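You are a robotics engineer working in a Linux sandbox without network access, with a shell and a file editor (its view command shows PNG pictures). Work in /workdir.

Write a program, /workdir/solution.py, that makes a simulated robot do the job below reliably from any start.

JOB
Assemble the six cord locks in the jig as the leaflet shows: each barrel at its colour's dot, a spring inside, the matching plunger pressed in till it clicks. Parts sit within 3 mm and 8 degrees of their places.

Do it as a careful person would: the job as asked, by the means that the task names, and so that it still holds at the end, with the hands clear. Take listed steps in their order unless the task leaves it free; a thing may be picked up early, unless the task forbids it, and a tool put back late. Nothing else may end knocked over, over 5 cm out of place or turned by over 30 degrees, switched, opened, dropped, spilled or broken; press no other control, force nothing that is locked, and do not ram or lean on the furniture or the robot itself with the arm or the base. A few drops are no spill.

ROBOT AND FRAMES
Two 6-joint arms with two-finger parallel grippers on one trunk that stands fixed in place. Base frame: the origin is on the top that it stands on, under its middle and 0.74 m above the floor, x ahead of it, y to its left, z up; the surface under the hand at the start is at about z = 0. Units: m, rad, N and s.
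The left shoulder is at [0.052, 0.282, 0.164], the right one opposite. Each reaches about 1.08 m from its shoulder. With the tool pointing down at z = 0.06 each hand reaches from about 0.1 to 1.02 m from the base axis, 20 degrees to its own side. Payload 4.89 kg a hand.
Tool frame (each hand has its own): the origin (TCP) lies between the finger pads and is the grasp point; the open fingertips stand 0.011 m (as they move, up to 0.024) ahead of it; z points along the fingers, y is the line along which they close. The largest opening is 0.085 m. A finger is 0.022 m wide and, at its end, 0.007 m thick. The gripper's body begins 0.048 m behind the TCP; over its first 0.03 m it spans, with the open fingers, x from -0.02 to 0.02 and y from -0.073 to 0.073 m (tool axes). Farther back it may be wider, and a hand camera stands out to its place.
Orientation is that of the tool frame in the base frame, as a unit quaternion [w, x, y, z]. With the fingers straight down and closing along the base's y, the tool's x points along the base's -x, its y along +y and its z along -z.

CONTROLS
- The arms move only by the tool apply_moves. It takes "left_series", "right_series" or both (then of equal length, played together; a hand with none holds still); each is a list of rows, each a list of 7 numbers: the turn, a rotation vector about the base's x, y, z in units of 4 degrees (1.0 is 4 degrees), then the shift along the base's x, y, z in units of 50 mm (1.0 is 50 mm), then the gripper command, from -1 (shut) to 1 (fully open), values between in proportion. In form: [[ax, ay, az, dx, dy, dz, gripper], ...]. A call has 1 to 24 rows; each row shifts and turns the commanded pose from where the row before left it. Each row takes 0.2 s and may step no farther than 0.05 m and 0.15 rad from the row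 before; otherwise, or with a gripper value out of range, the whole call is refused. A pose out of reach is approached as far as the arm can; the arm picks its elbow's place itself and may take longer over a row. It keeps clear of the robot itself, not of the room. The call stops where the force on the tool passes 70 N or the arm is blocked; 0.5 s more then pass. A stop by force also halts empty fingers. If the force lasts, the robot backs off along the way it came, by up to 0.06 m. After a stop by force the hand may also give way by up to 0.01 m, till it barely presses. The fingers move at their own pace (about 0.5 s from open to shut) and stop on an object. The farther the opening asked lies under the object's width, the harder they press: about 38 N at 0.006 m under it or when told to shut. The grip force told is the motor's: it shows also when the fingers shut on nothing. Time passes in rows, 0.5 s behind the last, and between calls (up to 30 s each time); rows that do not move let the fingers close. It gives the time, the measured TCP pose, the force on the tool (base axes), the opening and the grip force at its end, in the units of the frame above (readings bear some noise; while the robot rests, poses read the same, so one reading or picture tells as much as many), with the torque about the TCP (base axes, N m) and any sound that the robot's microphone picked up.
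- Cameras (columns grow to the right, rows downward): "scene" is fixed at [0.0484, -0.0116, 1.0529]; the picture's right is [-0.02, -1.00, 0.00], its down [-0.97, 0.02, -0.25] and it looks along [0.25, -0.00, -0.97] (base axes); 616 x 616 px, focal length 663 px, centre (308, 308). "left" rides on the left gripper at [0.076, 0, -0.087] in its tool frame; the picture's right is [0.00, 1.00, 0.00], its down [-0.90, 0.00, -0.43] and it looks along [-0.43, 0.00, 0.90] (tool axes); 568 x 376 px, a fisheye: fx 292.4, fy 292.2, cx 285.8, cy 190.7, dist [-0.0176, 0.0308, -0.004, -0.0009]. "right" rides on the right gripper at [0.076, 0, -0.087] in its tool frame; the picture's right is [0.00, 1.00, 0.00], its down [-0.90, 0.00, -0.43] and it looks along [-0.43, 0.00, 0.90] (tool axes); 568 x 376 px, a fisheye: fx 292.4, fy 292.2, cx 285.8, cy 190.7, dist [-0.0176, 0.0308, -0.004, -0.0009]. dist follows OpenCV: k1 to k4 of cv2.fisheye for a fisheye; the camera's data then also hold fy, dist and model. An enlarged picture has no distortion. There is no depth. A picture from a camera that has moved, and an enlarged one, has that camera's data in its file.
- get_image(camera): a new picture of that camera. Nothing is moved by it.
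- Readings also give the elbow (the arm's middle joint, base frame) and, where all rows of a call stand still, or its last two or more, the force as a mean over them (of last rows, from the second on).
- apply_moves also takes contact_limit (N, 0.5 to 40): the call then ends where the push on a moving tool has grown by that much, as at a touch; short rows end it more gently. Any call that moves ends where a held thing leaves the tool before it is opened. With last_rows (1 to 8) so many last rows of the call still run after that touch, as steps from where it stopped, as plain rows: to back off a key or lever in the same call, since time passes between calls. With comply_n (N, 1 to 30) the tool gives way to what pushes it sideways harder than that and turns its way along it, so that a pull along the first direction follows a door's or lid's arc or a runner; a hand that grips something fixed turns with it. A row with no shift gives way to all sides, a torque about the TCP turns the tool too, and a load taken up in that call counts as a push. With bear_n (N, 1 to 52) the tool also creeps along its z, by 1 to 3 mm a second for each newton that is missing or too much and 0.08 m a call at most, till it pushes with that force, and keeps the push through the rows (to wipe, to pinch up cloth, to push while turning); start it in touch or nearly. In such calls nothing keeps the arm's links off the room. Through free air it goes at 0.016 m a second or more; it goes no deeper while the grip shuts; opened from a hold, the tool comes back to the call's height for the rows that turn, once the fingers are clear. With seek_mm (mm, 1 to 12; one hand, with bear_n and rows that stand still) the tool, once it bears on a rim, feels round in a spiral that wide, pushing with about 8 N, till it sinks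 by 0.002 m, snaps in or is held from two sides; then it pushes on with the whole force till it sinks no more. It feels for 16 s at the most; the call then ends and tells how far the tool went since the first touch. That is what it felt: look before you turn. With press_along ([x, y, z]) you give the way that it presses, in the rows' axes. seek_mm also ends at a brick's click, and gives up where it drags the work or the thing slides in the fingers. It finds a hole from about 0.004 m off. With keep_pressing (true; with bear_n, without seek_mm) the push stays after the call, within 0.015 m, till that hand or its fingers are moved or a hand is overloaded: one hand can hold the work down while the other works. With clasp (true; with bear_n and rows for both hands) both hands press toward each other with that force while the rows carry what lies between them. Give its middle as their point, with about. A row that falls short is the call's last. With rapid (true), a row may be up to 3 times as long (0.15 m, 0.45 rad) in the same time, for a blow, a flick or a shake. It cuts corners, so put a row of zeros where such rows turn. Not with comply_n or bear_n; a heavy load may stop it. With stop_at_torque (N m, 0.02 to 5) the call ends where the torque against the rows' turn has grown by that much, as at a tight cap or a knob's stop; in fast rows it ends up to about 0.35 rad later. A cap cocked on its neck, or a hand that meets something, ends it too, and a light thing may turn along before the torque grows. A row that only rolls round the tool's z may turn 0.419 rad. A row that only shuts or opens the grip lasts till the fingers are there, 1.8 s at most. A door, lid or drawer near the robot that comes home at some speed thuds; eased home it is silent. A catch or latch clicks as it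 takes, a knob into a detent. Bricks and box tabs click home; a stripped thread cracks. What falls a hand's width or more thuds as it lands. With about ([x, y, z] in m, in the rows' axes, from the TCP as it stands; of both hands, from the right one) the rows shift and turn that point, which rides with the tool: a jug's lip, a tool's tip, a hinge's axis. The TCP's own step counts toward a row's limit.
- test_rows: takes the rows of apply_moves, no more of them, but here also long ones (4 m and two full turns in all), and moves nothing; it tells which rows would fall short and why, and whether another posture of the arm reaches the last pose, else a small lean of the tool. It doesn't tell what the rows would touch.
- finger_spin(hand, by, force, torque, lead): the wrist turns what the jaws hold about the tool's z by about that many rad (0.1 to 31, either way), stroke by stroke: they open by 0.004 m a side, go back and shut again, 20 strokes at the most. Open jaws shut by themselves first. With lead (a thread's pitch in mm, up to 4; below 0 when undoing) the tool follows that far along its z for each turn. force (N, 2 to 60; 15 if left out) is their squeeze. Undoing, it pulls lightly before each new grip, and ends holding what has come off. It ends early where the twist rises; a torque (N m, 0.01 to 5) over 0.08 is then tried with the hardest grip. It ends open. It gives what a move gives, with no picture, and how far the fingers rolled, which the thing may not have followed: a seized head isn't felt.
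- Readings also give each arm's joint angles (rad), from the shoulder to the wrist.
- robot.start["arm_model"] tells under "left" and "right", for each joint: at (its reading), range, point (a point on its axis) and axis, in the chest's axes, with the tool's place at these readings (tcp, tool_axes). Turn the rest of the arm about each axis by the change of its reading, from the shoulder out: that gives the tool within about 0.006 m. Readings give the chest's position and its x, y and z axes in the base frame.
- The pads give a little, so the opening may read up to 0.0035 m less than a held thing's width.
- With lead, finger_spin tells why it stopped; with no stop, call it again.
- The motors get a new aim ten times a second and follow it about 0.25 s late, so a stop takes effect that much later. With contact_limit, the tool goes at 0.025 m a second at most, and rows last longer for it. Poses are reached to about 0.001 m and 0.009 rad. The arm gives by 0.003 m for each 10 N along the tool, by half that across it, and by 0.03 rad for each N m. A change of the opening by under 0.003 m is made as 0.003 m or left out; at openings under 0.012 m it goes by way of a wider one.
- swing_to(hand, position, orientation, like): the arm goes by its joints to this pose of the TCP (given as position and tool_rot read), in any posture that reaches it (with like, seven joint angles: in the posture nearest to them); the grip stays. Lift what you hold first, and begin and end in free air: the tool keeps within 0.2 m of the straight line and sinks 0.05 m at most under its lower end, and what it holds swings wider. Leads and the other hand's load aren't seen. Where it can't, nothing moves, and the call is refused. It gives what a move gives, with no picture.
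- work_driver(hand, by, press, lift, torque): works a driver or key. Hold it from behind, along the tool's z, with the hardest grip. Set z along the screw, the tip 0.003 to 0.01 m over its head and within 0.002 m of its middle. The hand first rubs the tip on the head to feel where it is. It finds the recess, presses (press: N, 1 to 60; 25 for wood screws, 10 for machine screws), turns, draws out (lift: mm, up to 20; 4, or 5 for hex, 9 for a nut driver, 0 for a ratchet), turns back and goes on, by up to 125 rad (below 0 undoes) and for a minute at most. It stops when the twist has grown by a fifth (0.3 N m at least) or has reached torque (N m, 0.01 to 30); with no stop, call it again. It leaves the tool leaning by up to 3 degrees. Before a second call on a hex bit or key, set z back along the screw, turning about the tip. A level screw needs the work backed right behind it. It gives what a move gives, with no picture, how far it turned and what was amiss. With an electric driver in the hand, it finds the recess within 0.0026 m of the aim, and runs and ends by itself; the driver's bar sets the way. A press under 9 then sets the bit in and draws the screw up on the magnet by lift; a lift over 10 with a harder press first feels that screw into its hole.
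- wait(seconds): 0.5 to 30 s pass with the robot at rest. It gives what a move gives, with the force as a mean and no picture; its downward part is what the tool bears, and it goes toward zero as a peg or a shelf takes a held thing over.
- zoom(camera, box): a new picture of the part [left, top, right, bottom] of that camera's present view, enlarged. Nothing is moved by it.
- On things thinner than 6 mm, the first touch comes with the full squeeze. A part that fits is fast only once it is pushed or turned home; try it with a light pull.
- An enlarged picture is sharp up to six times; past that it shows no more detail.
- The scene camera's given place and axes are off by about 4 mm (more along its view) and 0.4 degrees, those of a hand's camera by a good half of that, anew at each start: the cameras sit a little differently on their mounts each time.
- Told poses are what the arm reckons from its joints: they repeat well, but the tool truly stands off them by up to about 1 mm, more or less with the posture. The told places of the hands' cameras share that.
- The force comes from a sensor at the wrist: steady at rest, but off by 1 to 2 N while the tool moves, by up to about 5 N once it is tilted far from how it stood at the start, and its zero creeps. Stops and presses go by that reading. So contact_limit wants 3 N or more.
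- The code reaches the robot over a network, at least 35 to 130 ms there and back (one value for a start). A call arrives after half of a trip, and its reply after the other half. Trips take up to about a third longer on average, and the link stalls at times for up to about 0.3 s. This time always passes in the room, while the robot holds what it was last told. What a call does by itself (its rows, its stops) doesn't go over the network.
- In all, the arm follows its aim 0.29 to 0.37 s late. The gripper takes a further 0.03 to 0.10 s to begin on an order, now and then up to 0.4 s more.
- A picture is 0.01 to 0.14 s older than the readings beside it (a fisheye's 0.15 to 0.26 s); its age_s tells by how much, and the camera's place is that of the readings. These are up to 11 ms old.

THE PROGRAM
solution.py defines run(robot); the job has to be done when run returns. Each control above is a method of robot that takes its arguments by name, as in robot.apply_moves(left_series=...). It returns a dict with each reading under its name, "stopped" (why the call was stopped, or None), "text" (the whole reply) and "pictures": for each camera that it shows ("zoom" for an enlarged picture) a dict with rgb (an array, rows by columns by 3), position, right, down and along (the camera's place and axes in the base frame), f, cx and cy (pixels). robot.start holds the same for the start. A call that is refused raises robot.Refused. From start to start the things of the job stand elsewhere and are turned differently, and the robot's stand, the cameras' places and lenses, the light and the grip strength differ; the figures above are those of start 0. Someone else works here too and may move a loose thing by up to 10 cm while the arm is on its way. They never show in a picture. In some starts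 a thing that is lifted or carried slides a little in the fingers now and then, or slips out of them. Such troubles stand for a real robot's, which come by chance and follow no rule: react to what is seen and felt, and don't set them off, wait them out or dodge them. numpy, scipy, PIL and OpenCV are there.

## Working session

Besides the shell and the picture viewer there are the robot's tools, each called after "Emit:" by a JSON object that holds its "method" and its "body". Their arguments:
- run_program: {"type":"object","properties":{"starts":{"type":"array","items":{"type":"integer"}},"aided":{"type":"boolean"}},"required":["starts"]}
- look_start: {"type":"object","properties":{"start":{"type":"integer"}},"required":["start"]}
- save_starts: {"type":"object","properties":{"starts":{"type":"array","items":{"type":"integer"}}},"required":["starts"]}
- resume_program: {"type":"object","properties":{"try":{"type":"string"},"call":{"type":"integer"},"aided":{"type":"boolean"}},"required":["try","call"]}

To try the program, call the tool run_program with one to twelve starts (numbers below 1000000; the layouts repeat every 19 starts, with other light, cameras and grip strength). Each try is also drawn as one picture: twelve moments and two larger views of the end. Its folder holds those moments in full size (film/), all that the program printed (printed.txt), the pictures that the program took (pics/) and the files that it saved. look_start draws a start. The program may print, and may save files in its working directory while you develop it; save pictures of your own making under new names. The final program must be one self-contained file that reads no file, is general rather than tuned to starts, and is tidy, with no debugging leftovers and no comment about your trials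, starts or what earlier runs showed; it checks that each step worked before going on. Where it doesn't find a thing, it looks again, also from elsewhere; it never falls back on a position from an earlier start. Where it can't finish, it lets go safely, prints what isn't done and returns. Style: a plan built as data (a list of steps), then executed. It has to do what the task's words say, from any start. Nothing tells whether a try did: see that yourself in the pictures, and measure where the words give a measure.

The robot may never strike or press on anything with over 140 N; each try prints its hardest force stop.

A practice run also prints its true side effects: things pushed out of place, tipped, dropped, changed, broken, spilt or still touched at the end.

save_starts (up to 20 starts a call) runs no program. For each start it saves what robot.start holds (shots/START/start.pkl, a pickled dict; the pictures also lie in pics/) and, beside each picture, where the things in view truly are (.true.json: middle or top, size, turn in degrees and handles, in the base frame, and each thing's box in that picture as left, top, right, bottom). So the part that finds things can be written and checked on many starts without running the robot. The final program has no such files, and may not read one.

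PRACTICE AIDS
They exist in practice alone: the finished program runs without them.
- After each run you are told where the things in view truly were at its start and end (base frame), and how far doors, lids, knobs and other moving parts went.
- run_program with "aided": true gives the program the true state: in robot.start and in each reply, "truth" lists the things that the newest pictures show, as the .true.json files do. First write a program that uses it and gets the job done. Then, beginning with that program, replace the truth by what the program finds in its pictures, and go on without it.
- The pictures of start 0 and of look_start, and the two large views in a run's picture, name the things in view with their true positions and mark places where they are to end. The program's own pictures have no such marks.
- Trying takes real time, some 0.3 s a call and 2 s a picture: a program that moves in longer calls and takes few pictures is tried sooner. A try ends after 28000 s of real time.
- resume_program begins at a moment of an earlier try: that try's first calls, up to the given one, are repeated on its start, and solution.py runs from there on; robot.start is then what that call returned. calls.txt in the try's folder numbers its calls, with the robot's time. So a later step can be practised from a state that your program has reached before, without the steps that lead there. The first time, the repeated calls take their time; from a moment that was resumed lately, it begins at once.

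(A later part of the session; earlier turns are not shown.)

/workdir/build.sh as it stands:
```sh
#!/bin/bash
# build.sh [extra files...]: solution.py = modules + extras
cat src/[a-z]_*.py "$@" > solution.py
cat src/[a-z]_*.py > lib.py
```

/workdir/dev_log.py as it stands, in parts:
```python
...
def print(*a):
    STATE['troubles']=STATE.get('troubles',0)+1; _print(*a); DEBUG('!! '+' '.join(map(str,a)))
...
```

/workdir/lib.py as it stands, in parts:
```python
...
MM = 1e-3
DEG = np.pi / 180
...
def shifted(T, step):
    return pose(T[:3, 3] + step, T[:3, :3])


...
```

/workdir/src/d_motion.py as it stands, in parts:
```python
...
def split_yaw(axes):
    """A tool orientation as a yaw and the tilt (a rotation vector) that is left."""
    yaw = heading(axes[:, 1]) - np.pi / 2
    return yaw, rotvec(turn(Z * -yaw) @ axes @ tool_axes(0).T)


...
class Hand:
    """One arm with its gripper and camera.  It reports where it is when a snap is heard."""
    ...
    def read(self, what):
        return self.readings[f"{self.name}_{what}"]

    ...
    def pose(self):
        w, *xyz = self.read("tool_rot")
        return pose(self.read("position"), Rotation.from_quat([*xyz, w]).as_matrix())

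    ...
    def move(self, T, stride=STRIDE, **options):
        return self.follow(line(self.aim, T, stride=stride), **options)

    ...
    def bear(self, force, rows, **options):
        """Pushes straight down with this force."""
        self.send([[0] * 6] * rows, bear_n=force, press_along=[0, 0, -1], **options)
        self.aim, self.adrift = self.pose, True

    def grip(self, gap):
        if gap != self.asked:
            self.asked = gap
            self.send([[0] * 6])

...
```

```bash
cd /workdir; for s in 272 275 205 209; do echo "== $s"; grep -E "TRIAL|!!|>>" runs/066_start$s/log.txt | grep -v "dev guard" | cut -c1-170; done
```

```text
== 272
[80 v18 c68] TRIAL barrel w15 -78/-0 y12 0.0,-0.6 : 7.1 -> 0.1 in 2
[93 v19 c80] TRIAL barrel w15 -83/-0 y6 -0.3,-0.2 : 6.9 -> 0.2 in 2
[107 v20 c92] TRIAL barrel w15 -89/-0 y-0 1.8,0.6 : 7.6 -> 0.3 in 2
[118 v21 c102] TRIAL barrel w15 -98/-0 y-8 -0.2,1.2 : 6.6 -> 0.3 in 1
[145 v22 c122] TRIAL barrel w15 -103/0 y-13 -0.3,-0.0 : 6.8 -> -1.0 in 6
[159 v23 c134] TRIAL barrel w15 -100/2 y0 -1.6,0.2 : 8.1 -> 1.2 in 2
[176 v24 c148] TRIAL barrel w15 -84/2 y13 -1.1,0.5 : 6.9 -> -1.1 in 3
[206 v25 c170] TRIAL barrel w15 -105/1 y-13 -0.7,1.0 : 8.8 -> 4.1 in 7
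[225 v26 c186] TRIAL barrel w15 -93/1 y0 0.8,-1.8 : 11.5 -> 0.7 in 4
[257 v27 c210] !! set the barrel in seat 3: it does not go in
[302 v29 c240] TRIAL barrel w15 -80/-0 y10 -0.2,-0.8 : 7.6 -> -0.3 in 2
[321 v30 c256] TRIAL barrel w15 -77/-0 y12 -0.5,-0.9 : 7.9 -> 0.2 in 4
[350 v31 c278] TRIAL barrel w15 -84/-1 y-0 -0.2,1.1 : 8.1 -> -0.4 in 7
[368 v32 c294] TRIAL barrel w15 -76/-0 y9 0.8,0.0 : 8.3 -> 1.9 in 4
[380 v33 c304] TRIAL barrel w15 -93/-0 y-10 -0.7,-1.3 : 6.7 -> -0.5 in 1
[393 v34 c316] TRIAL barrel w15 -81/-0 y-0 1.3,-0.5 : 6.8 -> -0.1 in 2
[412 v35 c332] TRIAL barrel w15 -69/-0 y14 -0.3,1.1 : 7.4 -> 0.2 in 4
[428 v36 c346] TRIAL barrel w15 -90/0 y-8 0.6,0.5 : 8.2 -> 2.2 in 3
[478 v41 c389] TRIAL barrel w15 -98/-10 y-7 0.5,0.4 : 7.8 -> 0.1 in 1
[500 v42 c407] TRIAL barrel w15 -82/-10 y9 0.8,-0.8 : 9.3 -> 2.3 in 5
[516 v43 c419] TRIAL barrel w15 -80/-9 y-0 -0.4,0.8 : 7.8 -> 1.1 in 2
[527 v44 c429] TRIAL barrel w15 -91/-9 y-11 1.1,1.3 : 10.6 -> 1.8 in 1
[547 v45 c445] TRIAL barrel w15 -70/-9 y12 -0.9,0.6 : 8.9 -> 1.4 in 4
[561 v46 c457] TRIAL barrel w15 -81/-9 y0 -0.4,0.2 : 8.7 -> 1.7 in 2
[581 v47 c473] TRIAL barrel w15 -67/-9 y14 -0.5,-0.3 : 8.6 -> 1.5 in 4
[604 v49 c493] TRIAL barrel w15 -79/-9 y0 -0.6,1.8 : 7.7 -> 1.2 in 2
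[726 v60 c587] TRIAL plunger w15 98/-0 y8 0.8,-0.9 : 5.7 -> 0.7 in 1
[753 v63 c612] TRIAL plunger w15 105/-1 y10 -1.0,0.9 : 4.7 -> 1.2 in 1
[764 v64 c622] TRIAL plunger w15 88/-0 y-8 -0.1,-1.2 : 5.4 -> 0.3 in 1
[776 v65 c634] TRIAL plunger w15 97/-0 y0 -0.6,1.6 : 7.0 -> 1.0 in 2
[796 v66 c650] TRIAL plunger w15 84/-0 y-13 -0.1,-0.1 : 13.3 -> 1.6 in 4
[830 v71 c682] !! set the plunger in seat 3: it does not sit in its seat
[941 v91 c769] TRIAL plunger w20 -10/-40 y-13 -0.4,-0.3 : 6.2 -> 0.5 in 1
[952 v92 c779] TRIAL plunger w20 14/-40 y11 0.7,1.1 : 5.9 -> 0.4 in 1
[963 v93 c789] TRIAL plunger w20 3/-40 y-0 0.8,-0.6 : 5.8 -> 0.2 in 1
[973 v94 c799] TRIAL plunger w20 -5/-40 y-8 1.0,0.0 : 5.9 -> 0.6 in 1
[984 v95 c809] TRIAL plunger w20 15/-40 y12 0.1,-0.5 : 4.8 -> 0.9 in 1
[998 v96 c821] TRIAL plunger w20 3/-40 y0 -1.7,0.1 : 7.6 -> 1.0 in 2
[1048 v99 c860] >> apply_moves heard=snap stopped=
[1100 v103 c888] TRIAL plunger w20 -10/-40 y-10 0.9,-1.2 : 6.1 -> 0.9 in 1
[1110 v104 c898] TRIAL plunger w20 9/-40 y10 0.3,0.6 : 5.5 -> 0.6 in 1
[1121 v105 c908] TRIAL plunger w20 -1/-40 y0 0.2,-0.0 : 5.6 -> 0.6 in 1
[1160 v110 c946] TRIAL plunger w20 -5/-40 y-7 0.5,-0.7 : 5.8 -> 0.7 in 1
[1190 v113 c971] >> apply_moves heard=snap stopped=
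[1204 v115 c980] !! All six cord locks are assembled.
== 275
[81 v18 c68] TRIAL barrel w15 -80/20 y12 0.0,-0.6 : 7.0 -> 0.2 in 2
[111 v20 c93] TRIAL barrel w15 -93/20 y-0 1.8,0.6 : 8.5 -> 0.1 in 5
[128 v21 c107] TRIAL barrel w15 -98/21 y-8 -0.2,1.2 : 7.7 -> 1.2 in 3
[159 v22 c129] TRIAL barrel w15 -101/22 y-13 -0.3,-0.0 : 6.7 -> -0.5 in 7
[189 v23 c151] TRIAL barrel w15 -89/23 y0 -1.6,0.2 : 6.1 -> -0.7 in 7
[203 v24 c163] TRIAL barrel w15 -74/26 y13 -1.1,0.5 : 3.6 -> 1.9 in 2
[231 v26 c186] TRIAL barrel w15 -89/28 y0 0.8,-1.8 : 3.9 -> 2.0 in 4
[252 v29 c205] !! set the barrel in seat 3: it does not sit in its seat
[330 v44 c264] TRIAL barrel w17 -85/14 y10 -0.2,-0.8 : 6.7 -> 1.6 in 1
[352 v46 c283] TRIAL barrel w17 -94/15 y-0 -0.2,1.1 : 7.6 -> -0.1 in 2
[380 v47 c305] TRIAL barrel w17 -86/15 y9 0.8,0.0 : 8.6 -> 6.0 in 7
[409 v48 c327] TRIAL barrel w17 -104/15 y-10 -0.7,-1.3 : 8.4 -> 6.5 in 7
[437 v49 c349] TRIAL barrel w17 -94/15 y-0 1.3,-0.5 : 6.7 -> 5.5 in 7
[456 v50 c365] TRIAL barrel w17 -81/15 y14 -0.3,1.1 : 4.5 -> 1.1 in 4
[467 v51 c375] TRIAL barrel w17 -102/15 y-8 0.6,0.5 : 3.3 -> 1.6 in 1
[484 v52 c389] TRIAL barrel w17 -94/15 y0 -0.1,-1.0 : 3.9 -> 0.8 in 3
[509 v55 c410] !! set the barrel in seat 3: it does not sit in its seat
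[576 v69 c460] !! set the barrel in seat 3: it is not in the fingers
[672 v84 c533] TRIAL barrel w15 -98/20 y-7 0.5,0.4 : 7.9 -> 0.0 in 1
[686 v85 c545] TRIAL barrel w15 -83/20 y9 0.8,-0.8 : 8.0 -> 0.5 in 2
[697 v86 c555] TRIAL barrel w15 -93/20 y-0 -0.4,0.8 : 7.5 -> 0.2 in 1
[724 v87 c575] TRIAL barrel w15 -103/21 y-11 1.1,1.3 : 8.9 -> 2.4 in 6
[754 v88 c597] TRIAL barrel w15 -79/21 y12 -0.9,0.6 : 7.2 -> 1.6 in 7
[768 v89 c609] TRIAL barrel w15 -92/21 y0 -0.4,0.2 : 4.5 -> 1.6 in 2
[811 v95 c649] !! set the barrel in seat 6: it does not sit in its seat
[897 v110 c711] TRIAL barrel w15 98/-23 y8 0.8,-0.9 : 7.9 -> -0.0 in 2
[927 v113 c739] TRIAL barrel w15 102/-23 y10 -1.0,0.9 : 8.0 -> 0.6 in 2
[938 v114 c749] TRIAL barrel w15 83/-23 y-8 -0.1,-1.2 : 8.5 -> 2.2 in 1
[967 v115 c771] TRIAL barrel w15 91/-23 y0 -0.6,1.6 : 7.3 -> 0.9 in 7
[983 v116 c785] TRIAL barrel w15 78/-22 y-13 -0.1,-0.1 : 6.0 -> -2.3 in 3
[994 v117 c795] TRIAL barrel w15 75/-22 y-13 -0.4,0.8 : 7.5 -> 1.0 in 1
[1061 v122 c843] TRIAL barrel w15 -80/20 y12 0.5,-1.3 : 8.5 -> 0.1 in 5
[1076 v123 c855] TRIAL barrel w15 -82/20 y6 -0.9,-0.7 : 8.3 -> 0.8 in 2
[1088 v124 c865] TRIAL barrel w15 -85/20 y0 -1.0,0.4 : 2.7 -> 0.9 in 1
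[1099 v125 c875] TRIAL barrel w15 -96/20 y-13 -0.4,-0.3 : 8.0 -> 0.6 in 1
[1119 v126 c891] TRIAL barrel w15 -72/21 y11 0.7,1.1 : 8.6 -> 0.8 in 4
[1138 v128 c908] TRIAL barrel w15 -93/22 y-8 1.0,0.0 : 7.1 -> 0.5 in 1
[1152 v129 c920] TRIAL barrel w15 -74/22 y12 0.1,-0.5 : 6.8 -> -0.5 in 2
[1163 v130 c930] TRIAL barrel w15 -86/22 y0 -1.7,0.1 : 7.3 -> 0.8 in 1
[1299 v146 c1031] TRIAL plunger w20 8/-40 y10 0.3,0.6 : 5.9 -> 0.3 in 2
[1326 v149 c1057] TRIAL plunger w20 3/-38 y8 1.3,0.6 : 4.9 -> -1.0 in 2
[1337 v150 c1067] TRIAL plunger w20 -5/-38 y0 -0.2,-0.9 : 7.5 -> 0.5 in 1
[1350 v151 c1079] TRIAL plunger w20 -0/-37 y6 -1.3,-0.7 : 7.7 -> 1.0 in 2
[1363 v152 c1091] TRIAL plunger w20 -13/-37 y-7 0.5,-0.7 : 6.6 -> 2.2 in 2
[1391 v153 c1111] TRIAL plunger w20 -6/-37 y0 -1.1,0.6 : 6.4 -> 1.4 in 6
[1410 v156 c1127] !! set the plunger in seat 3: it does not sit in its seat
[1436 v157 c1145] !! press the plunger in seat 3: it did not click
[1450 v157 c1153] !! press the plunger in seat 3: it did not click
[1464 v157 c1161] !! press the plunger in seat 3: it did not click
[1471 v157 c1166] >> apply_moves heard=None stopped=nd): the force on the tool passed its limit at 70 N (the readings are from after the stop)
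[1476 v157 c1169] !! press the plunger in seat 3: it did not click
[1510 v160 c1196] TRIAL plunger w15 100/10 y10 1.1,-0.8 : 5.1 -> -0.9 in 2
[1557 v166 c1243] TRIAL plunger w15 101/10 y7 0.9,-0.3 : 4.1 -> -1.4 in 2
[1588 v169 c1269] >> apply_moves heard=snap stopped=
[1606 v169 c1279] !! press the plunger in seat 3: it did not click
[1620 v169 c1287] !! press the plunger in seat 3: it did not click
[1634 v169 c1295] !! press the plunger in seat 3: it did not click
[1648 v169 c1303] !! press the plunger in seat 3: it did not click
[1661 v169 c1311] !! press the plunger in seat 3: it did not click
[1675 v169 c1319] !! press the plunger in seat 3: it did not click
[1675 v169 c1357] !! Not done: press the plunger in seat 3; check the lock in seat 3; check the lock in seat 6; clear the hands
== 205
[84 v18 c68] TRIAL barrel w15 -77/-0 y12 0.0,-0.6 : 7.2 -> 0.2 in 2
[108 v20 c88] TRIAL barrel w15 -87/-0 y-0 1.8,0.6 : 7.8 -> 1.5 in 2
[120 v21 c98] TRIAL barrel w15 -97/0 y-8 -0.2,1.2 : 7.1 -> 1.5 in 1
[144 v22 c116] TRIAL barrel w15 -101/1 y-13 -0.3,-0.0 : 6.2 -> -1.9 in 5
[156 v23 c126] TRIAL barrel w15 -87/2 y0 -1.6,0.2 : 5.5 -> 0.6 in 1
[168 v24 c136] TRIAL barrel w15 -71/3 y13 -1.1,0.5 : 4.1 -> 2.1 in 1
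[204 v29 c168] !! set the barrel in seat 3: it does not sit in its seat
[317 v44 c244] TRIAL barrel w15 -80/-0 y10 -0.2,-0.8 : 7.3 -> -0.4 in 2
[338 v45 c260] TRIAL barrel w15 -77/-0 y12 -0.5,-0.9 : 7.3 -> -0.1 in 4
[350 v46 c270] TRIAL barrel w15 -88/-0 y-0 -0.2,1.1 : 6.9 -> 0.5 in 1
[374 v47 c288] TRIAL barrel w15 -79/0 y9 0.8,0.0 : 6.7 -> -0.7 in 5
[387 v48 c298] TRIAL barrel w15 -98/0 y-10 -0.7,-1.3 : 10.2 -> 1.2 in 1
[407 v49 c314] TRIAL barrel w15 -85/-0 y-0 1.3,-0.5 : 9.6 -> -0.9 in 4
[428 v50 c330] TRIAL barrel w15 -76/-0 y14 -0.3,1.1 : 7.8 -> 0.4 in 4
[439 v51 c340] TRIAL barrel w15 -96/0 y-8 0.6,0.5 : 6.9 -> 0.6 in 1
[492 v56 c379] TRIAL barrel w15 -96/-0 y-7 0.5,0.4 : 7.2 -> 0.0 in 1
[507 v57 c391] TRIAL barrel w15 -80/-0 y9 0.8,-0.8 : 8.1 -> -0.1 in 2
[519 v58 c401] TRIAL barrel w15 -91/-0 y-0 -0.4,0.8 : 2.9 -> 0.6 in 1
[531 v59 c411] TRIAL barrel w15 -101/0 y-11 1.1,1.3 : 8.6 -> 1.7 in 1
[547 v60 c423] TRIAL barrel w15 -78/1 y12 -0.9,0.6 : 6.9 -> 0.8 in 2
[569 v62 c442] TRIAL barrel w15 -74/2 y14 -0.5,-0.3 : 5.2 -> -0.2 in 2
[581 v63 c452] TRIAL barrel w15 -90/3 y-6 -0.2,0.3 : 4.3 -> 0.5 in 1
[595 v64 c464] TRIAL barrel w15 -82/4 y0 -0.6,1.8 : 7.3 -> 1.6 in 2
[692 v77 c539] !! set the plunger in seat 3: the blue plunger cannot be gripped where it lies
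[755 v83 c580] TRIAL plunger w20 0/-50 y-0 0.1,-0.9 : 5.4 -> 0.6 in 1
[775 v85 c597] TRIAL plunger w20 -8/-50 y-8 -0.1,-1.2 : 6.3 -> 1.2 in 1
[796 v87 c615] TRIAL plunger w20 -12/-48 y-13 -0.1,-0.1 : 6.1 -> 0.5 in 1
[807 v88 c625] TRIAL plunger w20 -11/-48 y-13 -0.4,0.8 : 5.2 -> 1.0 in 1
[819 v89 c635] TRIAL plunger w20 3/-47 y0 0.3,0.9 : 6.1 -> 1.0 in 1
[858 v92 c666] >> apply_moves heard=snap stopped=
[888 v94 c686] TRIAL plunger w15 102/-0 y12 0.5,-1.3 : 5.6 -> 0.2 in 1
[915 v97 c710] TRIAL plunger w15 81/-0 y-13 -0.4,-0.3 : 5.8 -> 0.7 in 1
[929 v98 c722] TRIAL plunger w15 107/-0 y11 0.7,1.1 : 6.5 -> 0.2 in 2
[959 v101 c748] TRIAL plunger w15 109/0 y12 0.1,-0.5 : 5.5 -> -1.7 in 2
[998 v103 c779] !! set the plunger in seat 6: it does not go in
[1062 v107 c820] TRIAL plunger w15 -99/-0 y-10 0.9,-1.2 : 9.8 -> 1.5 in 5
[1086 v109 c840] TRIAL plunger w15 -89/-0 y0 0.2,-0.0 : 3.8 -> 1.5 in 2
[1117 v112 c868] TRIAL plunger w15 -92/1 y0 -0.2,-0.9 : 3.3 -> 2.3 in 2
[1143 v114 c890] TRIAL plunger w15 -100/1 y-7 0.5,-0.7 : 3.0 -> -0.8 in 3
[1168 v118 c913] !! set the plunger in seat 6: it does not sit in its seat
[1194 v120 c931] !! set the plunger in seat 6: no plunger stands in the seat
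[1337 v142 c1009] !! set the barrel in seat 6: the fingers met something 9 mm too early
[1344 v144 c1015] !! set the barrel in seat 6: the red plunger cannot be reached
[1458 v154 c1081] >> apply_moves heard=None stopped=stopped in row 6 (right hand): the held thing left the tool
[1461 v154 c1082] !! set the barrel in seat 6: it is not in the fingers
[1616 v178 c1190] TRIAL barrel w15 -80/-0 y10 1.1,-0.8 : 7.8 -> 1.8 in 4
[1627 v179 c1200] TRIAL barrel w15 -97/1 y-8 -0.8,-0.5 : 5.1 -> 1.4 in 1
[1642 v180 c1212] TRIAL barrel w15 -85/1 y0 1.6,-0.5 : 5.8 -> 1.0 in 2
[1656 v181 c1224] TRIAL barrel w15 -79/2 y6 -1.1,-0.7 : 2.9 -> -1.9 in 2
[1673 v182 c1238] TRIAL barrel w15 -92/3 y-9 0.3,1.3 : 6.2 -> 2.4 in 3
[1790 v195 c1329] TRIAL plunger w20 7/40 y9 1.2,-0.3 : 6.6 -> 1.8 in 2
[1804 v196 c1341] TRIAL plunger w20 -17/40 y-13 -0.2,-0.3 : 4.6 -> -0.9 in 2
[1892 v206 c1415] !! set the plunger in seat 6: it does not sit in its seat
[1990 v214 c1473] TRIAL plunger w20 -5/-40 y-7 0.1,-0.8 : 5.8 -> 0.7 in 1
[2016 v217 c1497] TRIAL plunger w20 -9/-40 y-12 -0.4,-0.2 : 6.4 -> 0.3 in 1
== 209
[84 v18 c69] TRIAL barrel w15 -77/-10 y12 0.0,-0.6 : 7.8 -> 0.1 in 2
[106 v20 c88] TRIAL barrel w15 -90/-10 y-0 1.8,0.6 : 9.6 -> 1.5 in 2
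[118 v21 c98] TRIAL barrel w15 -100/-10 y-8 -0.2,1.2 : 7.6 -> 0.8 in 1
[134 v22 c112] TRIAL barrel w15 -105/-10 y-13 -0.3,-0.0 : 8.2 -> 0.3 in 3
[148 v23 c124] TRIAL barrel w15 -94/-10 y0 -1.6,0.2 : 8.6 -> 0.4 in 2
[175 v24 c144] TRIAL barrel w15 -81/-10 y13 -1.1,0.5 : 9.7 -> 1.1 in 6
[192 v25 c158] TRIAL barrel w15 -107/-11 y-13 -0.7,1.0 : 8.2 -> 0.4 in 3
[219 v26 c180] TRIAL barrel w15 -94/-10 y0 0.8,-1.8 : 10.9 -> 10.4 in 7
[294 v31 c235] TRIAL barrel w15 -78/-10 y10 -0.2,-0.8 : 7.9 -> 0.1 in 2
[314 v32 c251] TRIAL barrel w15 -73/-10 y12 -0.5,-0.9 : 7.8 -> 1.3 in 4
[325 v33 c261] TRIAL barrel w15 -83/-10 y-0 -0.2,1.1 : 7.6 -> 0.0 in 1
[340 v34 c273] TRIAL barrel w15 -73/-10 y9 0.8,0.0 : 7.4 -> 0.2 in 2
[351 v35 c283] TRIAL barrel w15 -91/-10 y-10 -0.7,-1.3 : 8.2 -> 0.4 in 1
[365 v36 c295] TRIAL barrel w15 -80/-10 y-0 1.3,-0.5 : 8.1 -> -0.0 in 2
[384 v37 c311] TRIAL barrel w15 -69/-10 y14 -0.3,1.1 : 8.2 -> 0.1 in 4
[396 v38 c321] TRIAL barrel w15 -90/-10 y-8 0.6,0.5 : 7.7 -> 0.9 in 1
[421 v39 c341] TRIAL barrel w15 -81/-10 y0 -0.1,-1.0 : 7.9 -> 1.9 in 6
[528 v50 c429] TRIAL plunger w15 99/0 y9 0.8,-0.8 : 5.5 -> -0.2 in 2
[548 v52 c448] TRIAL plunger w15 82/-0 y-11 1.1,1.3 : 7.6 -> 2.0 in 2
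[559 v53 c458] TRIAL plunger w15 104/-0 y12 -0.9,0.6 : 10.2 -> 2.1 in 1
[578 v55 c476] TRIAL plunger w15 105/0 y14 -0.5,-0.3 : 3.1 -> 0.7 in 1
[714 v76 c593] TRIAL plunger w15 102/-0 y10 -1.0,0.9 : 7.1 -> 0.2 in 2
[724 v77 c603] TRIAL plunger w15 84/-0 y-8 -0.1,-1.2 : 2.7 -> 0.3 in 1
[918 v104 c754] TRIAL plunger w20 8/40 y12 0.5,-1.3 : 7.9 -> 5.6 in 7
[947 v105 c774] TRIAL plunger w20 0/40 y6 -0.9,-0.7 : 5.9 -> -0.2 in 6
[958 v106 c784] TRIAL plunger w20 -6/40 y0 -1.0,0.4 : 10.7 -> 2.5 in 1
[968 v107 c794] TRIAL plunger w20 -19/40 y-13 -0.4,-0.3 : 4.4 -> 1.4 in 1
[1007 v112 c832] TRIAL plunger w20 -5/40 y0 -1.7,0.1 : 2.5 -> 2.2 in 1
[1024 v115 c848] !! set the plunger in seat 3: it does not sit in its seat
[1063 v119 c873] TRIAL plunger w20 -7/40 y-10 0.9,-1.2 : 5.0 -> 0.2 in 1
[1076 v120 c885] TRIAL plunger w20 15/40 y10 0.3,0.6 : 4.3 -> -1.7 in 2
[1114 v125 c923] TRIAL plunger w20 15/40 y6 -1.3,-0.7 : 3.6 -> 0.9 in 1
[1124 v126 c933] TRIAL plunger w20 2/40 y-7 0.5,-0.7 : 4.2 -> 0.0 in 1
[1152 v129 c959] >> apply_moves heard=snap stopped=
[1254 v139 c1028] TRIAL plunger w20 -9/-40 y-10 -0.1,-0.6 : 5.6 -> 0.0 in 1
[1264 v140 c1038] TRIAL plunger w20 13/-40 y10 1.1,-0.8 : 5.0 -> 0.0 in 1
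[1275 v141 c1048] TRIAL plunger w20 5/-39 y-0 -1.1,-0.6 : 5.3 -> -0.0 in 1
[1299 v144 c1072] TRIAL plunger w20 9/-39 y-0 0.4,1.8 : 7.4 -> 0.5 in 1
[1309 v145 c1082] TRIAL plunger w20 2/-39 y-8 0.3,1.1 : 5.4 -> 0.6 in 1
[1319 v146 c1092] TRIAL plunger w20 18/-38 y7 0.9,-0.3 : 5.0 -> 0.1 in 1
[1345 v149 c1117] >> apply_moves heard=snap stopped=
[1358 v151 c1126] !! All six cord locks are assembled.
```

```bash
cd /workdir; cp src_v4b/*.py src/ && cp final_v4.py solution.py && cat src/i_plan.py; grep -n "BARREL =\|SPRING =\|PLUNGER =" -A3 src/*.py | head -30
```

```text
# ---------------------------------------------------------------- planning routes and grasps

HOVER, DRAG, DOUBT = 0.035, 0.025, 0.002
LEVELS = (0.085, 0.11, 0.15, 0.22, 0.32, 0.45)
LEANS = np.array([0, 10, 20, 30, 35, 40, 45, 50, 55, 60]) * DEG
PAD_SPOTS = np.array(list(product([0, 2.5, -2.5, 5, -5, 7, -7, 8.5, -8.5], [0], [-2.5, -3.2, -4, -5.5, -7.5]))) * MM
PAD_FACE = Box(pose((0, 0, -PAD_LENGTH / 2)), np.array([PAD_HALF, 1, PAD_LENGTH / 2]), PAD_CORNER)


def crowding(room, least, ample):
    """The cost of having only this much room: none if it is ample, endless under the least."""
    return np.inf if room < least else 3 * (max(0.0, ample - room) / (ample - least)) ** 2


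def hand_cost(name, busy, place):
    """The busy hand is preferred, but not for the far side of the table."""
    return 0.3 * (name != busy) + 2.5 * max(0, -SIDE[name] * place[1])


class Room:
    """The free space of one arm while the other is parked."""

    def __init__(self, table, name, but=None):
        self.name = name
        home = arm_posture(name, park_pose(name))[0]
        self.barred = [joints for joints in table.barred[name] if np.linalg.norm(joints - home) > 0.4]
        boxes = table.obstacles(but)
        self.things = Crowd(boxes)
        self.widened = Crowd([replace(box, half=box.half + DOUBT * (1 - box.frame[2, :3] ** 2)) for box in boxes])
        parked = park_pose(OTHER[name])
        self.other = arm_posture(OTHER[name], parked)[1] + [(parked[:3, 3] + 0.06 * Z, parked[:3, 3] + 0.1 * Z, 0.11)]
        self.fixed = Crowd(MAST + table.bounds())

    def for_fingers(self, T, gap, load=None):
        """The gap between the things on the table and the hand with its load."""
        balls = hand_balls(round(gap, 3))
        return self.things.clearance(carry_balls(T, balls if load is None else np.vstack([balls, load])), 0.01)

    def for_arm(self, T, gap):
        """The room that the arm has to spare, toward the robot, its surroundings and its joints' ends."""
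        posture = arm_posture(self.name, T)
        if posture is None or joint_margin(posture[0]) < 0.02:
            return -1.0
        joints, links = posture
        hand, arm = carry_balls(T, hand_balls(round(gap, 3))), link_balls(links[3:])
        return min(0.1 * joint_margin(joints),
                   *(0.05 * (np.linalg.norm(joints - barred) - 0.3) for barred in self.barred),
                   link_gap(hand, links[:3] + self.other) - 0.04,
                   link_gap(hand, links[3:5]) - 0.02,
                   link_gap(link_balls(links[6:]), links[:3]) - 0.042,
                   link_gap(arm, self.other) - 0.02,
                   self.fixed.clearance(np.vstack([hand, arm])) - 0.003,
                   self.fixed.clearance(link_balls(links[3:4]), 0.06) - 0.03,
                   self.things.clearance(arm, 0.05) - 0.02)

    def arm_cost(self, T, gap):
        """The cost of coming down to this pose."""
        cost = crowding(self.for_arm(T, gap), 0.002, 0.02)
        if cost == np.inf or self.for_arm(shifted(T, HOVER * Z), gap) < 0.002:
            return np.inf
        return cost + 0.05 * arm_posture(self.name, T)[0][5] ** 2

    def blindness(self, T, point):
        """The cost of what stands between the camera at this pose and the point."""
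        ray = carry(T, CAMERA_MOUNT[:3, 3]) - point
        sight = balls_along(point + 0.018 * unit(ray), point + 0.8 * ray, 0, 0.008)
        free = min(self.things.clearance(sight), self.fixed.clearance(sight) - 0.005,
                   link_gap(sight, self.other + arm_posture(self.name, T)[1][:5]))
        return 3 * np.clip(1 - free / 0.004, 0, 1)

    def route(self, start, end, gap, load=None):
        """Poses from start to end that keep clear of everything, low and direct if that can be; or None."""
        tightest, legs = np.clip(self.for_arm(start, gap), -0.02, 0), {}

        def passable(way, margin):
            if any(self.for_arm(T, gap) < tightest * (np.linalg.norm((T - start)[:3, 3]) < 0.15) for T in way[1:]):
                return False
            rolls = [posture[0][5] for posture in (arm_posture(self.name, T) for T in way) if posture]
            between = (T for a, b in zip(way, way[1:]) for T in line(a, b, stride=STRIDE if margin < 0.005 else 0.014))
            return np.all(abs(np.diff(rolls)) < 1) and all(self.for_fingers(T, gap, load) > margin for T in between)

        def leg(a, b, margin):
            key = a.tobytes(), b.tobytes()
            if key not in legs:
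                ways = sorted((line(a, b, laps) for laps in (0, 1, -1)), key=len)
                legs[key] = next((way + [b] for way in ways if passable([a] + way, margin)), None)
            return legs[key]

        def raised(T, level, backward=False):
            way = T[:3, 2] if backward else Z
            return shifted(T, max(0, level - T[2, 3]) * way / way[2])

        ys = (start[1, 3] + end[1, 3]) / 2, 0.6 * start[1, 3], 0.6 * end[1, 3], 0
        detours = [[], [start[:2, 3]], [end[:2, 3]], *([place] for place in product((0.26, 0.18, 0.34), ys))]
        for detour, level, *backward in product(detours, LEVELS, (False, True), (False, True)):
            stops = [start, raised(start, level, backward[0]),
                     *(pose((*place, level), T[:3, :3]) for place in detour for T in (start, end)),
                     raised(end, level, backward[1]), end]
            poses = []
            for k, (a, b) in enumerate(zip(stops, stops[1:])):
                more = [] if np.allclose(a, b) else leg(a, b, 0.002 if k in (0, len(stops) - 2) else 0.008)
                if more is None:
                    break
                poses += more
            else:
                return poses


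def vantage(table, hands, busy, point, slants, distances, yaw=None, aspect=lambda toward: 0):
    """A hand's name and a pose from which it sees the point.  The aspect is the cost of looking from a direction."""
    rooms = {name: Room(table, name) for name in SIDE}
    yaw = split_yaw(hands[busy].aim[:3, :3])[0] if yaw is None else yaw
    options = []
    for name, (i, slant), (j, distance), k in product(SIDE, enumerate(slants), enumerate(distances), range(-3, 5)):
        T = viewpoint(point, yaw + k * np.pi / 4, slant, distance)
        cost = 0.15 * i + 0.7 * j + 0.2 * abs(k) + hand_cost(name, busy, point)
        options.append((cost + aspect(unit(carry(T, CAMERA_MOUNT[:3, 3]) - point)), name, T))
    best = (np.inf, None, None)
    for cost, name, T in sorted(options, key=lambda option: option[0]):
        if cost >= best[0]:
            break
        room, gap = rooms[name], hands[name].gap
        cost += crowding(room.for_arm(T, gap), 0.002, 0.015)
        if cost < best[0] and room.for_fingers(T, gap) >= 0.01:
            best = min(best, (cost + room.blindness(T, point), name, T), key=lambda option: option[0])
    if best[1] is None:
        raise Trouble("no hand can get a look at it")
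    return best[1:]


@dataclass
class Grasp:
    """A way to take a part, and the pose in which to let it go again."""
    cost: float = np.inf
    hand: str = None
    tool: np.ndarray = None
    held: np.ndarray = None
    width: float = 0.0
    opening: float = 0.0
    goal: np.ndarray = None
    direct: bool = True


def lean_cost(axes, most_roll=0.25):
    """Leaning costs; a tool that lies too flat or on its side will not do."""
    lean = np.arccos(np.clip(-axes[2, 2], -1, 1))
    return (lean / (45 * DEG)) ** 2 if lean < 62 * DEG and abs(axes[2, 1]) < most_roll else np.inf


def stances(part):
    """The tool orientations from which the jaws can close on a part: cost, its pose once gripped, tool axes, width."""
    axis = part.pose[:3, 2]
    standing = abs(axis[2]) > 0.9
    count = 24 if standing and part.kind is SPRING else 4
    first = heading(part.pose[:3, 0] if standing else axis)
    for k, lean in product(range(count), np.r_[LEANS, -LEANS[1:]]):
        axes, own = tool_axes(first + 2 * np.pi * k / count, lean), part.pose
        endwise = abs(axes[:, 1] @ axis) > 0.7
        if endwise:
            axes = turn(cross(axes[:, 1], axis) * np.sign(axes[:, 1] @ axis)) @ axes
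        else:
            # The pads roll the part till it lies square between them.  A spring has no top or side of its own.
            up = -axis if part.kind is SPRING and axis @ axes[:, 2] > 0 else axis
            across = unit(cross(axes[:, 1], up))
            square = np.c_[across, cross(up, across), up]
            quarters = 0 if part.kind is SPRING else round(heading(own[:3, 0] @ square) / (np.pi / 2))
            own = pose(part.place, square @ turn(Z * quarters * np.pi / 2))
        width = np.ptp(np.vstack(part.kind.solids) @ own[:3, :3].T @ axes[:, 1])
        # An oval that is gripped by its narrow sides may twist, and a standing one need not be.
        yield lean_cost(axes, 0.6) + 10 * width + (endwise or standing and width > 0.017), own, axes, width


def pad_holds(kind, own, axes, width):
    """The tool poses that put the part's handle between the pads, with their costs, the firmest first."""
    handle = carry(own, np.outer(np.linspace(*kind.handle, 12), Z))
    middle = handle.mean(0)
    middle -= axes[:, 1] * ((middle - own[:3, 3]) @ axes[:, 1])
    on_pad = ((handle - middle) @ axes + PAD_SPOTS[:, None]).reshape(-1, 3)
    covered = np.clip(-PAD_FACE.distance(on_pad) / (3.5 * MM), 0, 1).reshape(len(PAD_SPOTS), -1).mean(1)
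    costs = 4 * (1 - covered) ** 2 + 0.5 * (PAD_SPOTS[:, 0] / (8 * MM)) ** 2 - 20 * PAD_SPOTS[:, 2]
    return [(costs[k], pose(middle - axes @ (PAD_SPOTS[k] + tip(width) * Z), axes))
            for k in np.argsort(costs) if covered[k] > 0.35]


def free_spots(table, near, but=None):
    """Places on the bare table with room all round, the handiest first."""
    grid = np.array(list(product(np.arange(0.13, 0.5, 0.02), np.arange(-0.36, 0.37, 0.02), [0.012])))
    room = Crowd(table.obstacles(but)[1:] + MAST).distances(grid).min(0)
    hubs = np.min([np.linalg.norm(grid - arm_base(name), axis=1) for name in SIDE], 0)
    cost = 0.5 * np.linalg.norm(grid - near, axis=1) - 6 * np.minimum(room, 0.05) - np.minimum(hubs, 0.3)
    spots = []
    for k in np.argsort(cost):
        if room[k] > 0.03 and all(apart(grid[k], spot) > 0.07 for spot in spots):
            spots.append(grid[k] * [1, 1, 0])
    return spots


class Planner:
    """Finds the grasp that suits both where a part is and where it has to go."""

    def __init__(self, table, part, busy, failed):
        self.table, self.part, self.busy, self.failed = table, part, busy, failed
        self.rooms = {name: Room(table, name, part) for name in SIDE}
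        self.fingers = self.rooms[busy].for_fingers

    def failures(self, axes, part):
        """How often a grasp like this has gone wrong."""
        return sum(apart(T[:3, 3], part.place) < 0.04 and np.linalg.norm(rotvec(axes @ T[:3, :3].T)) < 25 * DEG
                   for T in self.failed)

    def grasp(self, part, goals, drops):
        """The cheapest grasp that brings the part to one of the goals (cost, pose), or at most a drop above it."""
        options = []
        for cost, own, axes, width in stances(part):
            failures, ends = self.failures(axes, part), []
            cost += 2 * failures if failures < 3 else np.inf
            for extra, goal in goals:
                end_axes = goal[:3, :3] @ own[:3, :3].T @ axes
                if lean_cost(end_axes) < np.inf:
                    ends.append((extra + lean_cost(end_axes) + 0.03 * (1 - axes[:, 1] @ end_axes[:, 1]), goal))
            if ends:
                options.append((cost + min(end[0] for end in ends), cost, own, axes, width, ends))
        best = Grasp()
        for bound, cost, own, axes, width, ends in sorted(options, key=lambda option: option[0]):
            if bound + 0.9 >= best.cost:
                break
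            holds = pad_holds(part.kind, own, axes, width)
            firmest, arms = holds[0][1], []
            for name, room in self.rooms.items():
                at_part = room.arm_cost(firmest, width) + hand_cost(name, self.busy, part.place)
                if at_part + bound < best.cost:
                    at_part += room.blindness(shifted(firmest, HOVER * Z), part.place) / 2
                    for extra, goal in ends:
                        at_goal = room.arm_cost(shifted(goal, drops[0] * Z) @ inverse(own) @ firmest, width)
                        arms.append((at_part + extra + at_goal, name, goal))
            arm_cost, name, goal = min(arms, key=lambda arm: arm[0], default=(np.inf, None, None))
            for hold_cost, tool in holds:
                total = cost + arm_cost + hold_cost
                if total + 0.25 >= best.cost:
                    break
                taking, opening = self.taking(tool, width)
                if total + taking < best.cost:
                    held = inverse(tool) @ own
                    leaving, end = self.leaving(goal, drops, held, width)
                    total += taking + leaving
                    if total < best.cost and all(self.rooms[name].arm_cost(T, width) < np.inf
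                                                 for T in (tool, end @ inverse(held))):
                        best = Grasp(total, name, tool, held, width, opening, end)
        return best

    def taking(self, tool, width):
        """The cost of the tightness round the fingers at this pose, and the opening to come down with."""
        options, widened = [(np.inf, 0.0)], self.rooms[self.busy].widened
        for extra, spare in ((0, 12 * MM), (0.3, 8 * MM), (1, 5 * MM)):
            gaps = (width, width + spare)
            if min(options)[0] > extra and all(self.fingers(tool, gap) > 0.7 * MM for gap in gaps):
                hands = [carry_balls(shifted(tool, 2 * MM * Z), hand_balls(round(gap, 3))) for gap in gaps]
                beside = min(widened.clearance(balls, 0.01) for balls in hands)
                options.append((extra + crowding(beside, -1.5 * MM, 3 * MM), width + spare))
        return min(options)

    def leaving(self, goal, drops, held, width):
        """The cost of the tightness round the fingers at the goal, and the part's pose in which to let it go."""
        options = []
        for drop in drops:
            room = self.fingers(shifted(goal, drop * Z) @ inverse(held), width)
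            options.append((crowding(room, 0.7 * MM, 2 * MM) / 3 + 200 * (drop - drops[0]), drop))
        cost, drop = min(options)
        return cost, shifted(goal, drop * Z)

    def to_seat(self, part, seat):
        home = seat.frame(self.table.jig, part.kind)
        quarters = range(4) if part.kind is SPRING else (0, 2)
        goals = [(0.8 * (k % 2), home @ pose(axes=turn(Z * k * np.pi / 2))) for k in quarters]
        return self.grasp(part, goals, part.kind.drops)

    def to_table(self, seat):
        """The grasp that lays the part down where, and so that, it is better to take."""
        kind, now = self.part.kind, self.part.pose[:3, :3]
        attitudes = [(0, now)] + [(1.5, axes) for axes in kind.rests[:2] if abs(axes[2, 2] - now[2, 2]) > 0.5]
        if now[2, 2] < -0.9:
            # A part that stands on its head is tipped so far that it settles on its side.
            attitudes = [(0, tipped(120, roll)) for roll in (0, 90)]
        fallback = Grasp()
        if self.grasp(self.part, [(0, shifted(self.part.pose, HOVER * Z))], (0,)).cost == np.inf:
            return fallback
        for spot in free_spots(self.table, self.part.place, self.part)[:8]:
            goals = []
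            for (extra, axes), yaw in product(attitudes, np.arange(8) * np.pi / 4):
                axes = turn(Z * (yaw - heading(axes[:, 0] if abs(axes[2, 2]) > 0.9 else axes[:, 2]))) @ axes
                laid = replace(self.part, pose=pose(spot + Z * kind.height(axes), axes), floor=0.0)
                goals.append((extra + min(self.to_seat(laid, seat).cost, 20), laid.pose))
            best = replace(self.grasp(self.part, goals, (0,)), direct=False)
            fallback = min(fallback, best, key=lambda grasp: grasp.cost)
            if best.cost < 8:
                break
        return fallback

    def plan(self, seat):
        direct = self.to_seat(self.part, seat)
        if direct.cost < 4:
            return direct
        staged = self.to_table(seat)
        return direct if direct.cost < staged.cost + 1 else staged

    def way_out(self):
        """A rough pinch, from any side, that draws the part into the open."""
        part, best = self.part, Grasp()
        crowd = Crowd(self.table.obstacles(part)[1:] + MAST)
        shares = np.array([[0.25], [0.5], [0.75], [1]])
        steps = sorted(turn(np.outer(np.arange(12), Z) * np.pi / 6) @ X * DRAG,
                       key=lambda step: np.exp(-crowd.distances(part.place + shares * step) / (8 * MM)).sum())
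        for lean, yaw in product(np.array([0, 20, -20, 40, -40]) * DEG, np.arange(24) * np.pi / 12):
            axes = tool_axes(yaw, lean)
            across = np.vstack(part.kind.solids) @ part.pose[:3, :3].T @ axes[:, 1]
            middle, width = part.place + axes[:, 1] * (across.max() + across.min()) / 2, np.ptp(across)
            for x, depth in product((0, 4, -4, 7, -7, 9.5, -9.5), (3, 1, -1.5)):
                tool = pose(middle - axes @ [x * MM, 0, tip(width) - depth * MM], axes)
                cost = lean_cost(axes) + (x / 7) ** 2 + (3 - depth) ** 2 / 5 + 2 * self.failures(axes, part)
                taking, opening = self.taking(tool, width) if cost < best.cost else (np.inf, 0)
                for (rank, step), name in product(enumerate(steps[:4]), SIDE) if cost + taking < best.cost else ():
                    total = cost + taking + 0.3 * rank + hand_cost(name, self.busy, middle)
                    way = [shifted(tool, share * step + MM * Z) for share in shares]
                    if total < best.cost and all(self.fingers(T, opening) > 0.7 * MM for T in way):
                        room, held = self.rooms[name], inverse(tool) @ part.pose
                        total += room.arm_cost(tool, opening) + room.arm_cost(way[-1], opening) / 2
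                        if total < best.cost:
                            best = Grasp(total, name, tool, held, width, opening, way[-1] @ held)
        return best
src/f_parts.py:36:BARREL = Kind("barrel", [oval(19.9, 14.9, -13.2, 13.4)], np.array([10, 7.5, 13.5]) * MM,
src/f_parts.py-37-              [tipped(0), tipped(90, 90), tipped(90)], racked=17.5 * MM, seated=25.5 * MM,
src/f_parts.py-38-              handle=(2 * MM, 13 * MM), drops=(0,), mouth=22 * MM)
src/f_parts.py:39:SPRING = Kind("spring", [oval(8, 8, -8, 8, power=2)], np.array([4, 4, 8]) * MM,
src/f_parts.py-40-              [tipped(0), tipped(90, 90)], racked=17 * MM, seated=22 * MM,
src/f_parts.py-41-              handle=(3.5 * MM, 8 * MM), drops=(15.5 * MM, 17 * MM, 18.5 * MM), mouth=39 * MM)
src/f_parts.py:42:PLUNGER = Kind("plunger", [np.vstack([oval(18.5, 13.5, 11.5), oval(19.9, 14.9, 10.8, 3.5)]),
src/f_parts.py-43-                           np.vstack([oval(14.5, 9.4, 3.5, -10.2), oval(12, 7, -11.5)])],
src/f_parts.py-44-               np.array([10, 7.5, 11.5]) * MM,
src/f_parts.py-45-               [tipped(80, 90), tipped(78), tipped(180), tipped(0)], racked=16.5 * MM, seated=41.5 * MM,
```

```bash
cd /workdir && cat > dev_p5.py <<'EOF'


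def DEBUG(s): print(s)
def DESC(T): return ""
HELD=np.array([[0.9396926207849684, -1.3514614088131954e-16, -0.3420201433256686, 0.0020807385860476812], [-1.343296011602772e-16, -0.9999999999989997, 0.0, -2.7755575615628914e-17], [-0.34202014332532654, 5.3442409171395367e-17, -0.9396926207859082, 0.02382172313483863], [0.0, 0.0, 0.0, 1.0]])
def run(robot):
    np.set_printoptions(precision=1,suppress=True)
    robot.start["pictures"]=dict(left=None, right=None)
    hand = Hand(robot, "left", dict(robot.start), print)
    hand.asked = 0.0149-0.0045; hand.adrift=True
    take = hand.take_in; log=[]; stops={}; cur=['-']
    def loud(reply):
        r=take(reply); log.append(f"{cur[0]} {reply['t']:.1f} {hand.pose[:3,3]*1000} yaw {split_yaw(hand.pose[:3,:3])[0]/DEG:.1f} F {hand.read('force')} T {hand.read('torque')} gap {hand.gap} {(r or '')[:80]}")
        if r and 'passed its limit' in r: stops.setdefault(cur[0],[]).append(r.split('limit at ')[1][:4])
        return r
    hand.take_in = loud
    home=shifted(hand.pose,-6.8*MM*Z); rng=np.random.default_rng(1); zs={}
    hand.bear(8,5)
    for rep in range(12):
        for up in (0,2):
            cur[0]='regrip'
            hand.move(shifted(hand.aim,0.004*Z)); hand.grip(0.023); hand.move(shifted(home,up*MM*Z)); hand.grip(0.0196); hand.grip(0.0163); hand.grip(0.0104)
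            cur[0]=f'up{up}'
            for k in range(4):
                hand.move(shifted(hand.aim,0.008*Z))
                ax=(hand.pose@HELD)[:3,3]
                hand.bear(8,5,(6 if k%2==0 else -6)*DEG,about=(ax-hand.pose[:3,3]).tolist()); zs.setdefault(up,[]).append(round(float(hand.pose[2,3])*1000,1))
        if hand.read('finger_force')<4: break
    print(rep,zs,stops)
    open('log.txt','w').write('\n'.join(log))
EOF
./build.sh dev_p5.py
```

```text
(no output)
```

Emit:
{"method": "resume_program", "body": {"try": "061_start272", "call": 226}}

```text
start 272: the program ran to its end; ended at 806 s after 433 calls; force stops 1, the hardest at 70 N; side effects: cl barrel is still touched; picture: runs/067_start272/film.png
truly, at the start (base frame, m): red barrel middle [0.331, 0.317, 0.018], turned -88.0 degrees; red barrel middle [0.291, 0.366, 0.018], turned -110.0 degrees; small spring middle [0.189, 0.169, 0.008], turned -7.0 degrees; blue barrel middle [0.281, 0.277, 0.018], turned -93.0 degrees; small spring middle [0.142, 0.027, 0.008], turned -97.0 degrees; blue barrel middle [0.336, 0.361, 0.018], turned -76.0 degrees; small spring middle [0.132, -0.059, 0.008], turned 30.0 degrees; yellow barrel middle [0.286, 0.321, 0.018], turned -102.0 degrees; small spring middle [0.104, -0.033, 0.008], turned -137.0 degrees; yellow barrel middle [0.326, 0.272, 0.018], turned -85.0 degrees; small spring middle [0.093, -0.082, 0.008], turned 2.0 degrees; red plunger middle [0.094, -0.198, 0.007], turned 111.0 degrees; red plunger middle [0.448, -0.335, 0.007], turned -72.0 degrees; blue plunger middle [0.221, -0.17, 0.007], turned 152.0 degrees; blue plunger middle [0.308, -0.27, 0.017], turned -90.0 degrees; yellow plunger middle [0.164, -0.215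, 0.007], turned -3.0 degrees
truly, at the end (base frame, m): red barrel middle [0.295, 0.087, 0.026], turned 90.0 degrees; small spring middle [0.014, 0.078, 0.008], turned -147.0 degrees; red barrel middle [0.295, 0.133, 0.026], turned -90.0 degrees; small spring middle [0.189, 0.169, 0.008], turned -7.0 degrees; blue barrel middle [0.295, 0.043, 0.026], turned 90.0 degrees; small spring middle [0.142, 0.027, 0.008], turned -97.0 degrees; blue barrel middle [0.295, -0.002, 0.026], turned -89.0 degrees; yellow barrel middle [0.295, -0.047, 0.026], turned 90.0 degrees; small spring middle [0.104, -0.033, 0.008], turned -137.0 degrees; yellow barrel middle [0.295, -0.092, 0.026], turned -89.0 degrees; small spring middle [0.093, -0.082, 0.008], turned 2.0 degrees; red plunger middle [0.094, -0.198, 0.007], turned 111.0 degrees; red plunger middle [0.448, -0.335, 0.007], turned -72.0 degrees; blue plunger middle [0.221, -0.17, 0.007], turned 152.0 degrees; blue plunger middle [0.308, -0.27, 0.017], turned -90.0 degrees; yellow plunger middle [0.164, -0.215, 0.007], turned -3.0 degrees
11 {0: [48.3, 48.5, 48.4, 48.4, 48.5, 48.4, 48.7, 48.5, 48.6, 48.4, 48.6, 48.4, 48.6, 48.5, 48.5, 48.7, 49.0, 48.6, 48.7, 48.6, 49.0, 48.8, 48.7, 48.8, 48.7, 48.7, 48.6, 48.5, 49.3, 48.9, 48.8, 48.6, 48.4, 48.6, 48.5, 48.4, 48.3, 48.3, 48.6, 48.5, 49.2, 49.6, 49.3, 49.3, 48.6, 48.6, 48.6, 48.4], 2: [49.8, 50.0, 49.7, 49.6, 50.2, 50.1, 49.8, 50.1, 49.6, 49.6, 49.5, 49.5, 50.4, 50.1, 49.9, 49.6, 50.0, 49.9, 49.5, 49.9, 49.8, 50.0, 49.9, 49.7, 51.0, 50.2, 49.9, 49.9, 50.4, 49.9, 49.8, 49.7, 50.1, 50.0, 49.7, 49.7, 50.4, 50.3, 50.1, 50.1, 50.3, 50.2, 49.7, 49.9, 50.8, 50.3, 50.3, 50.2]} {'up0': ['70 N']}
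```

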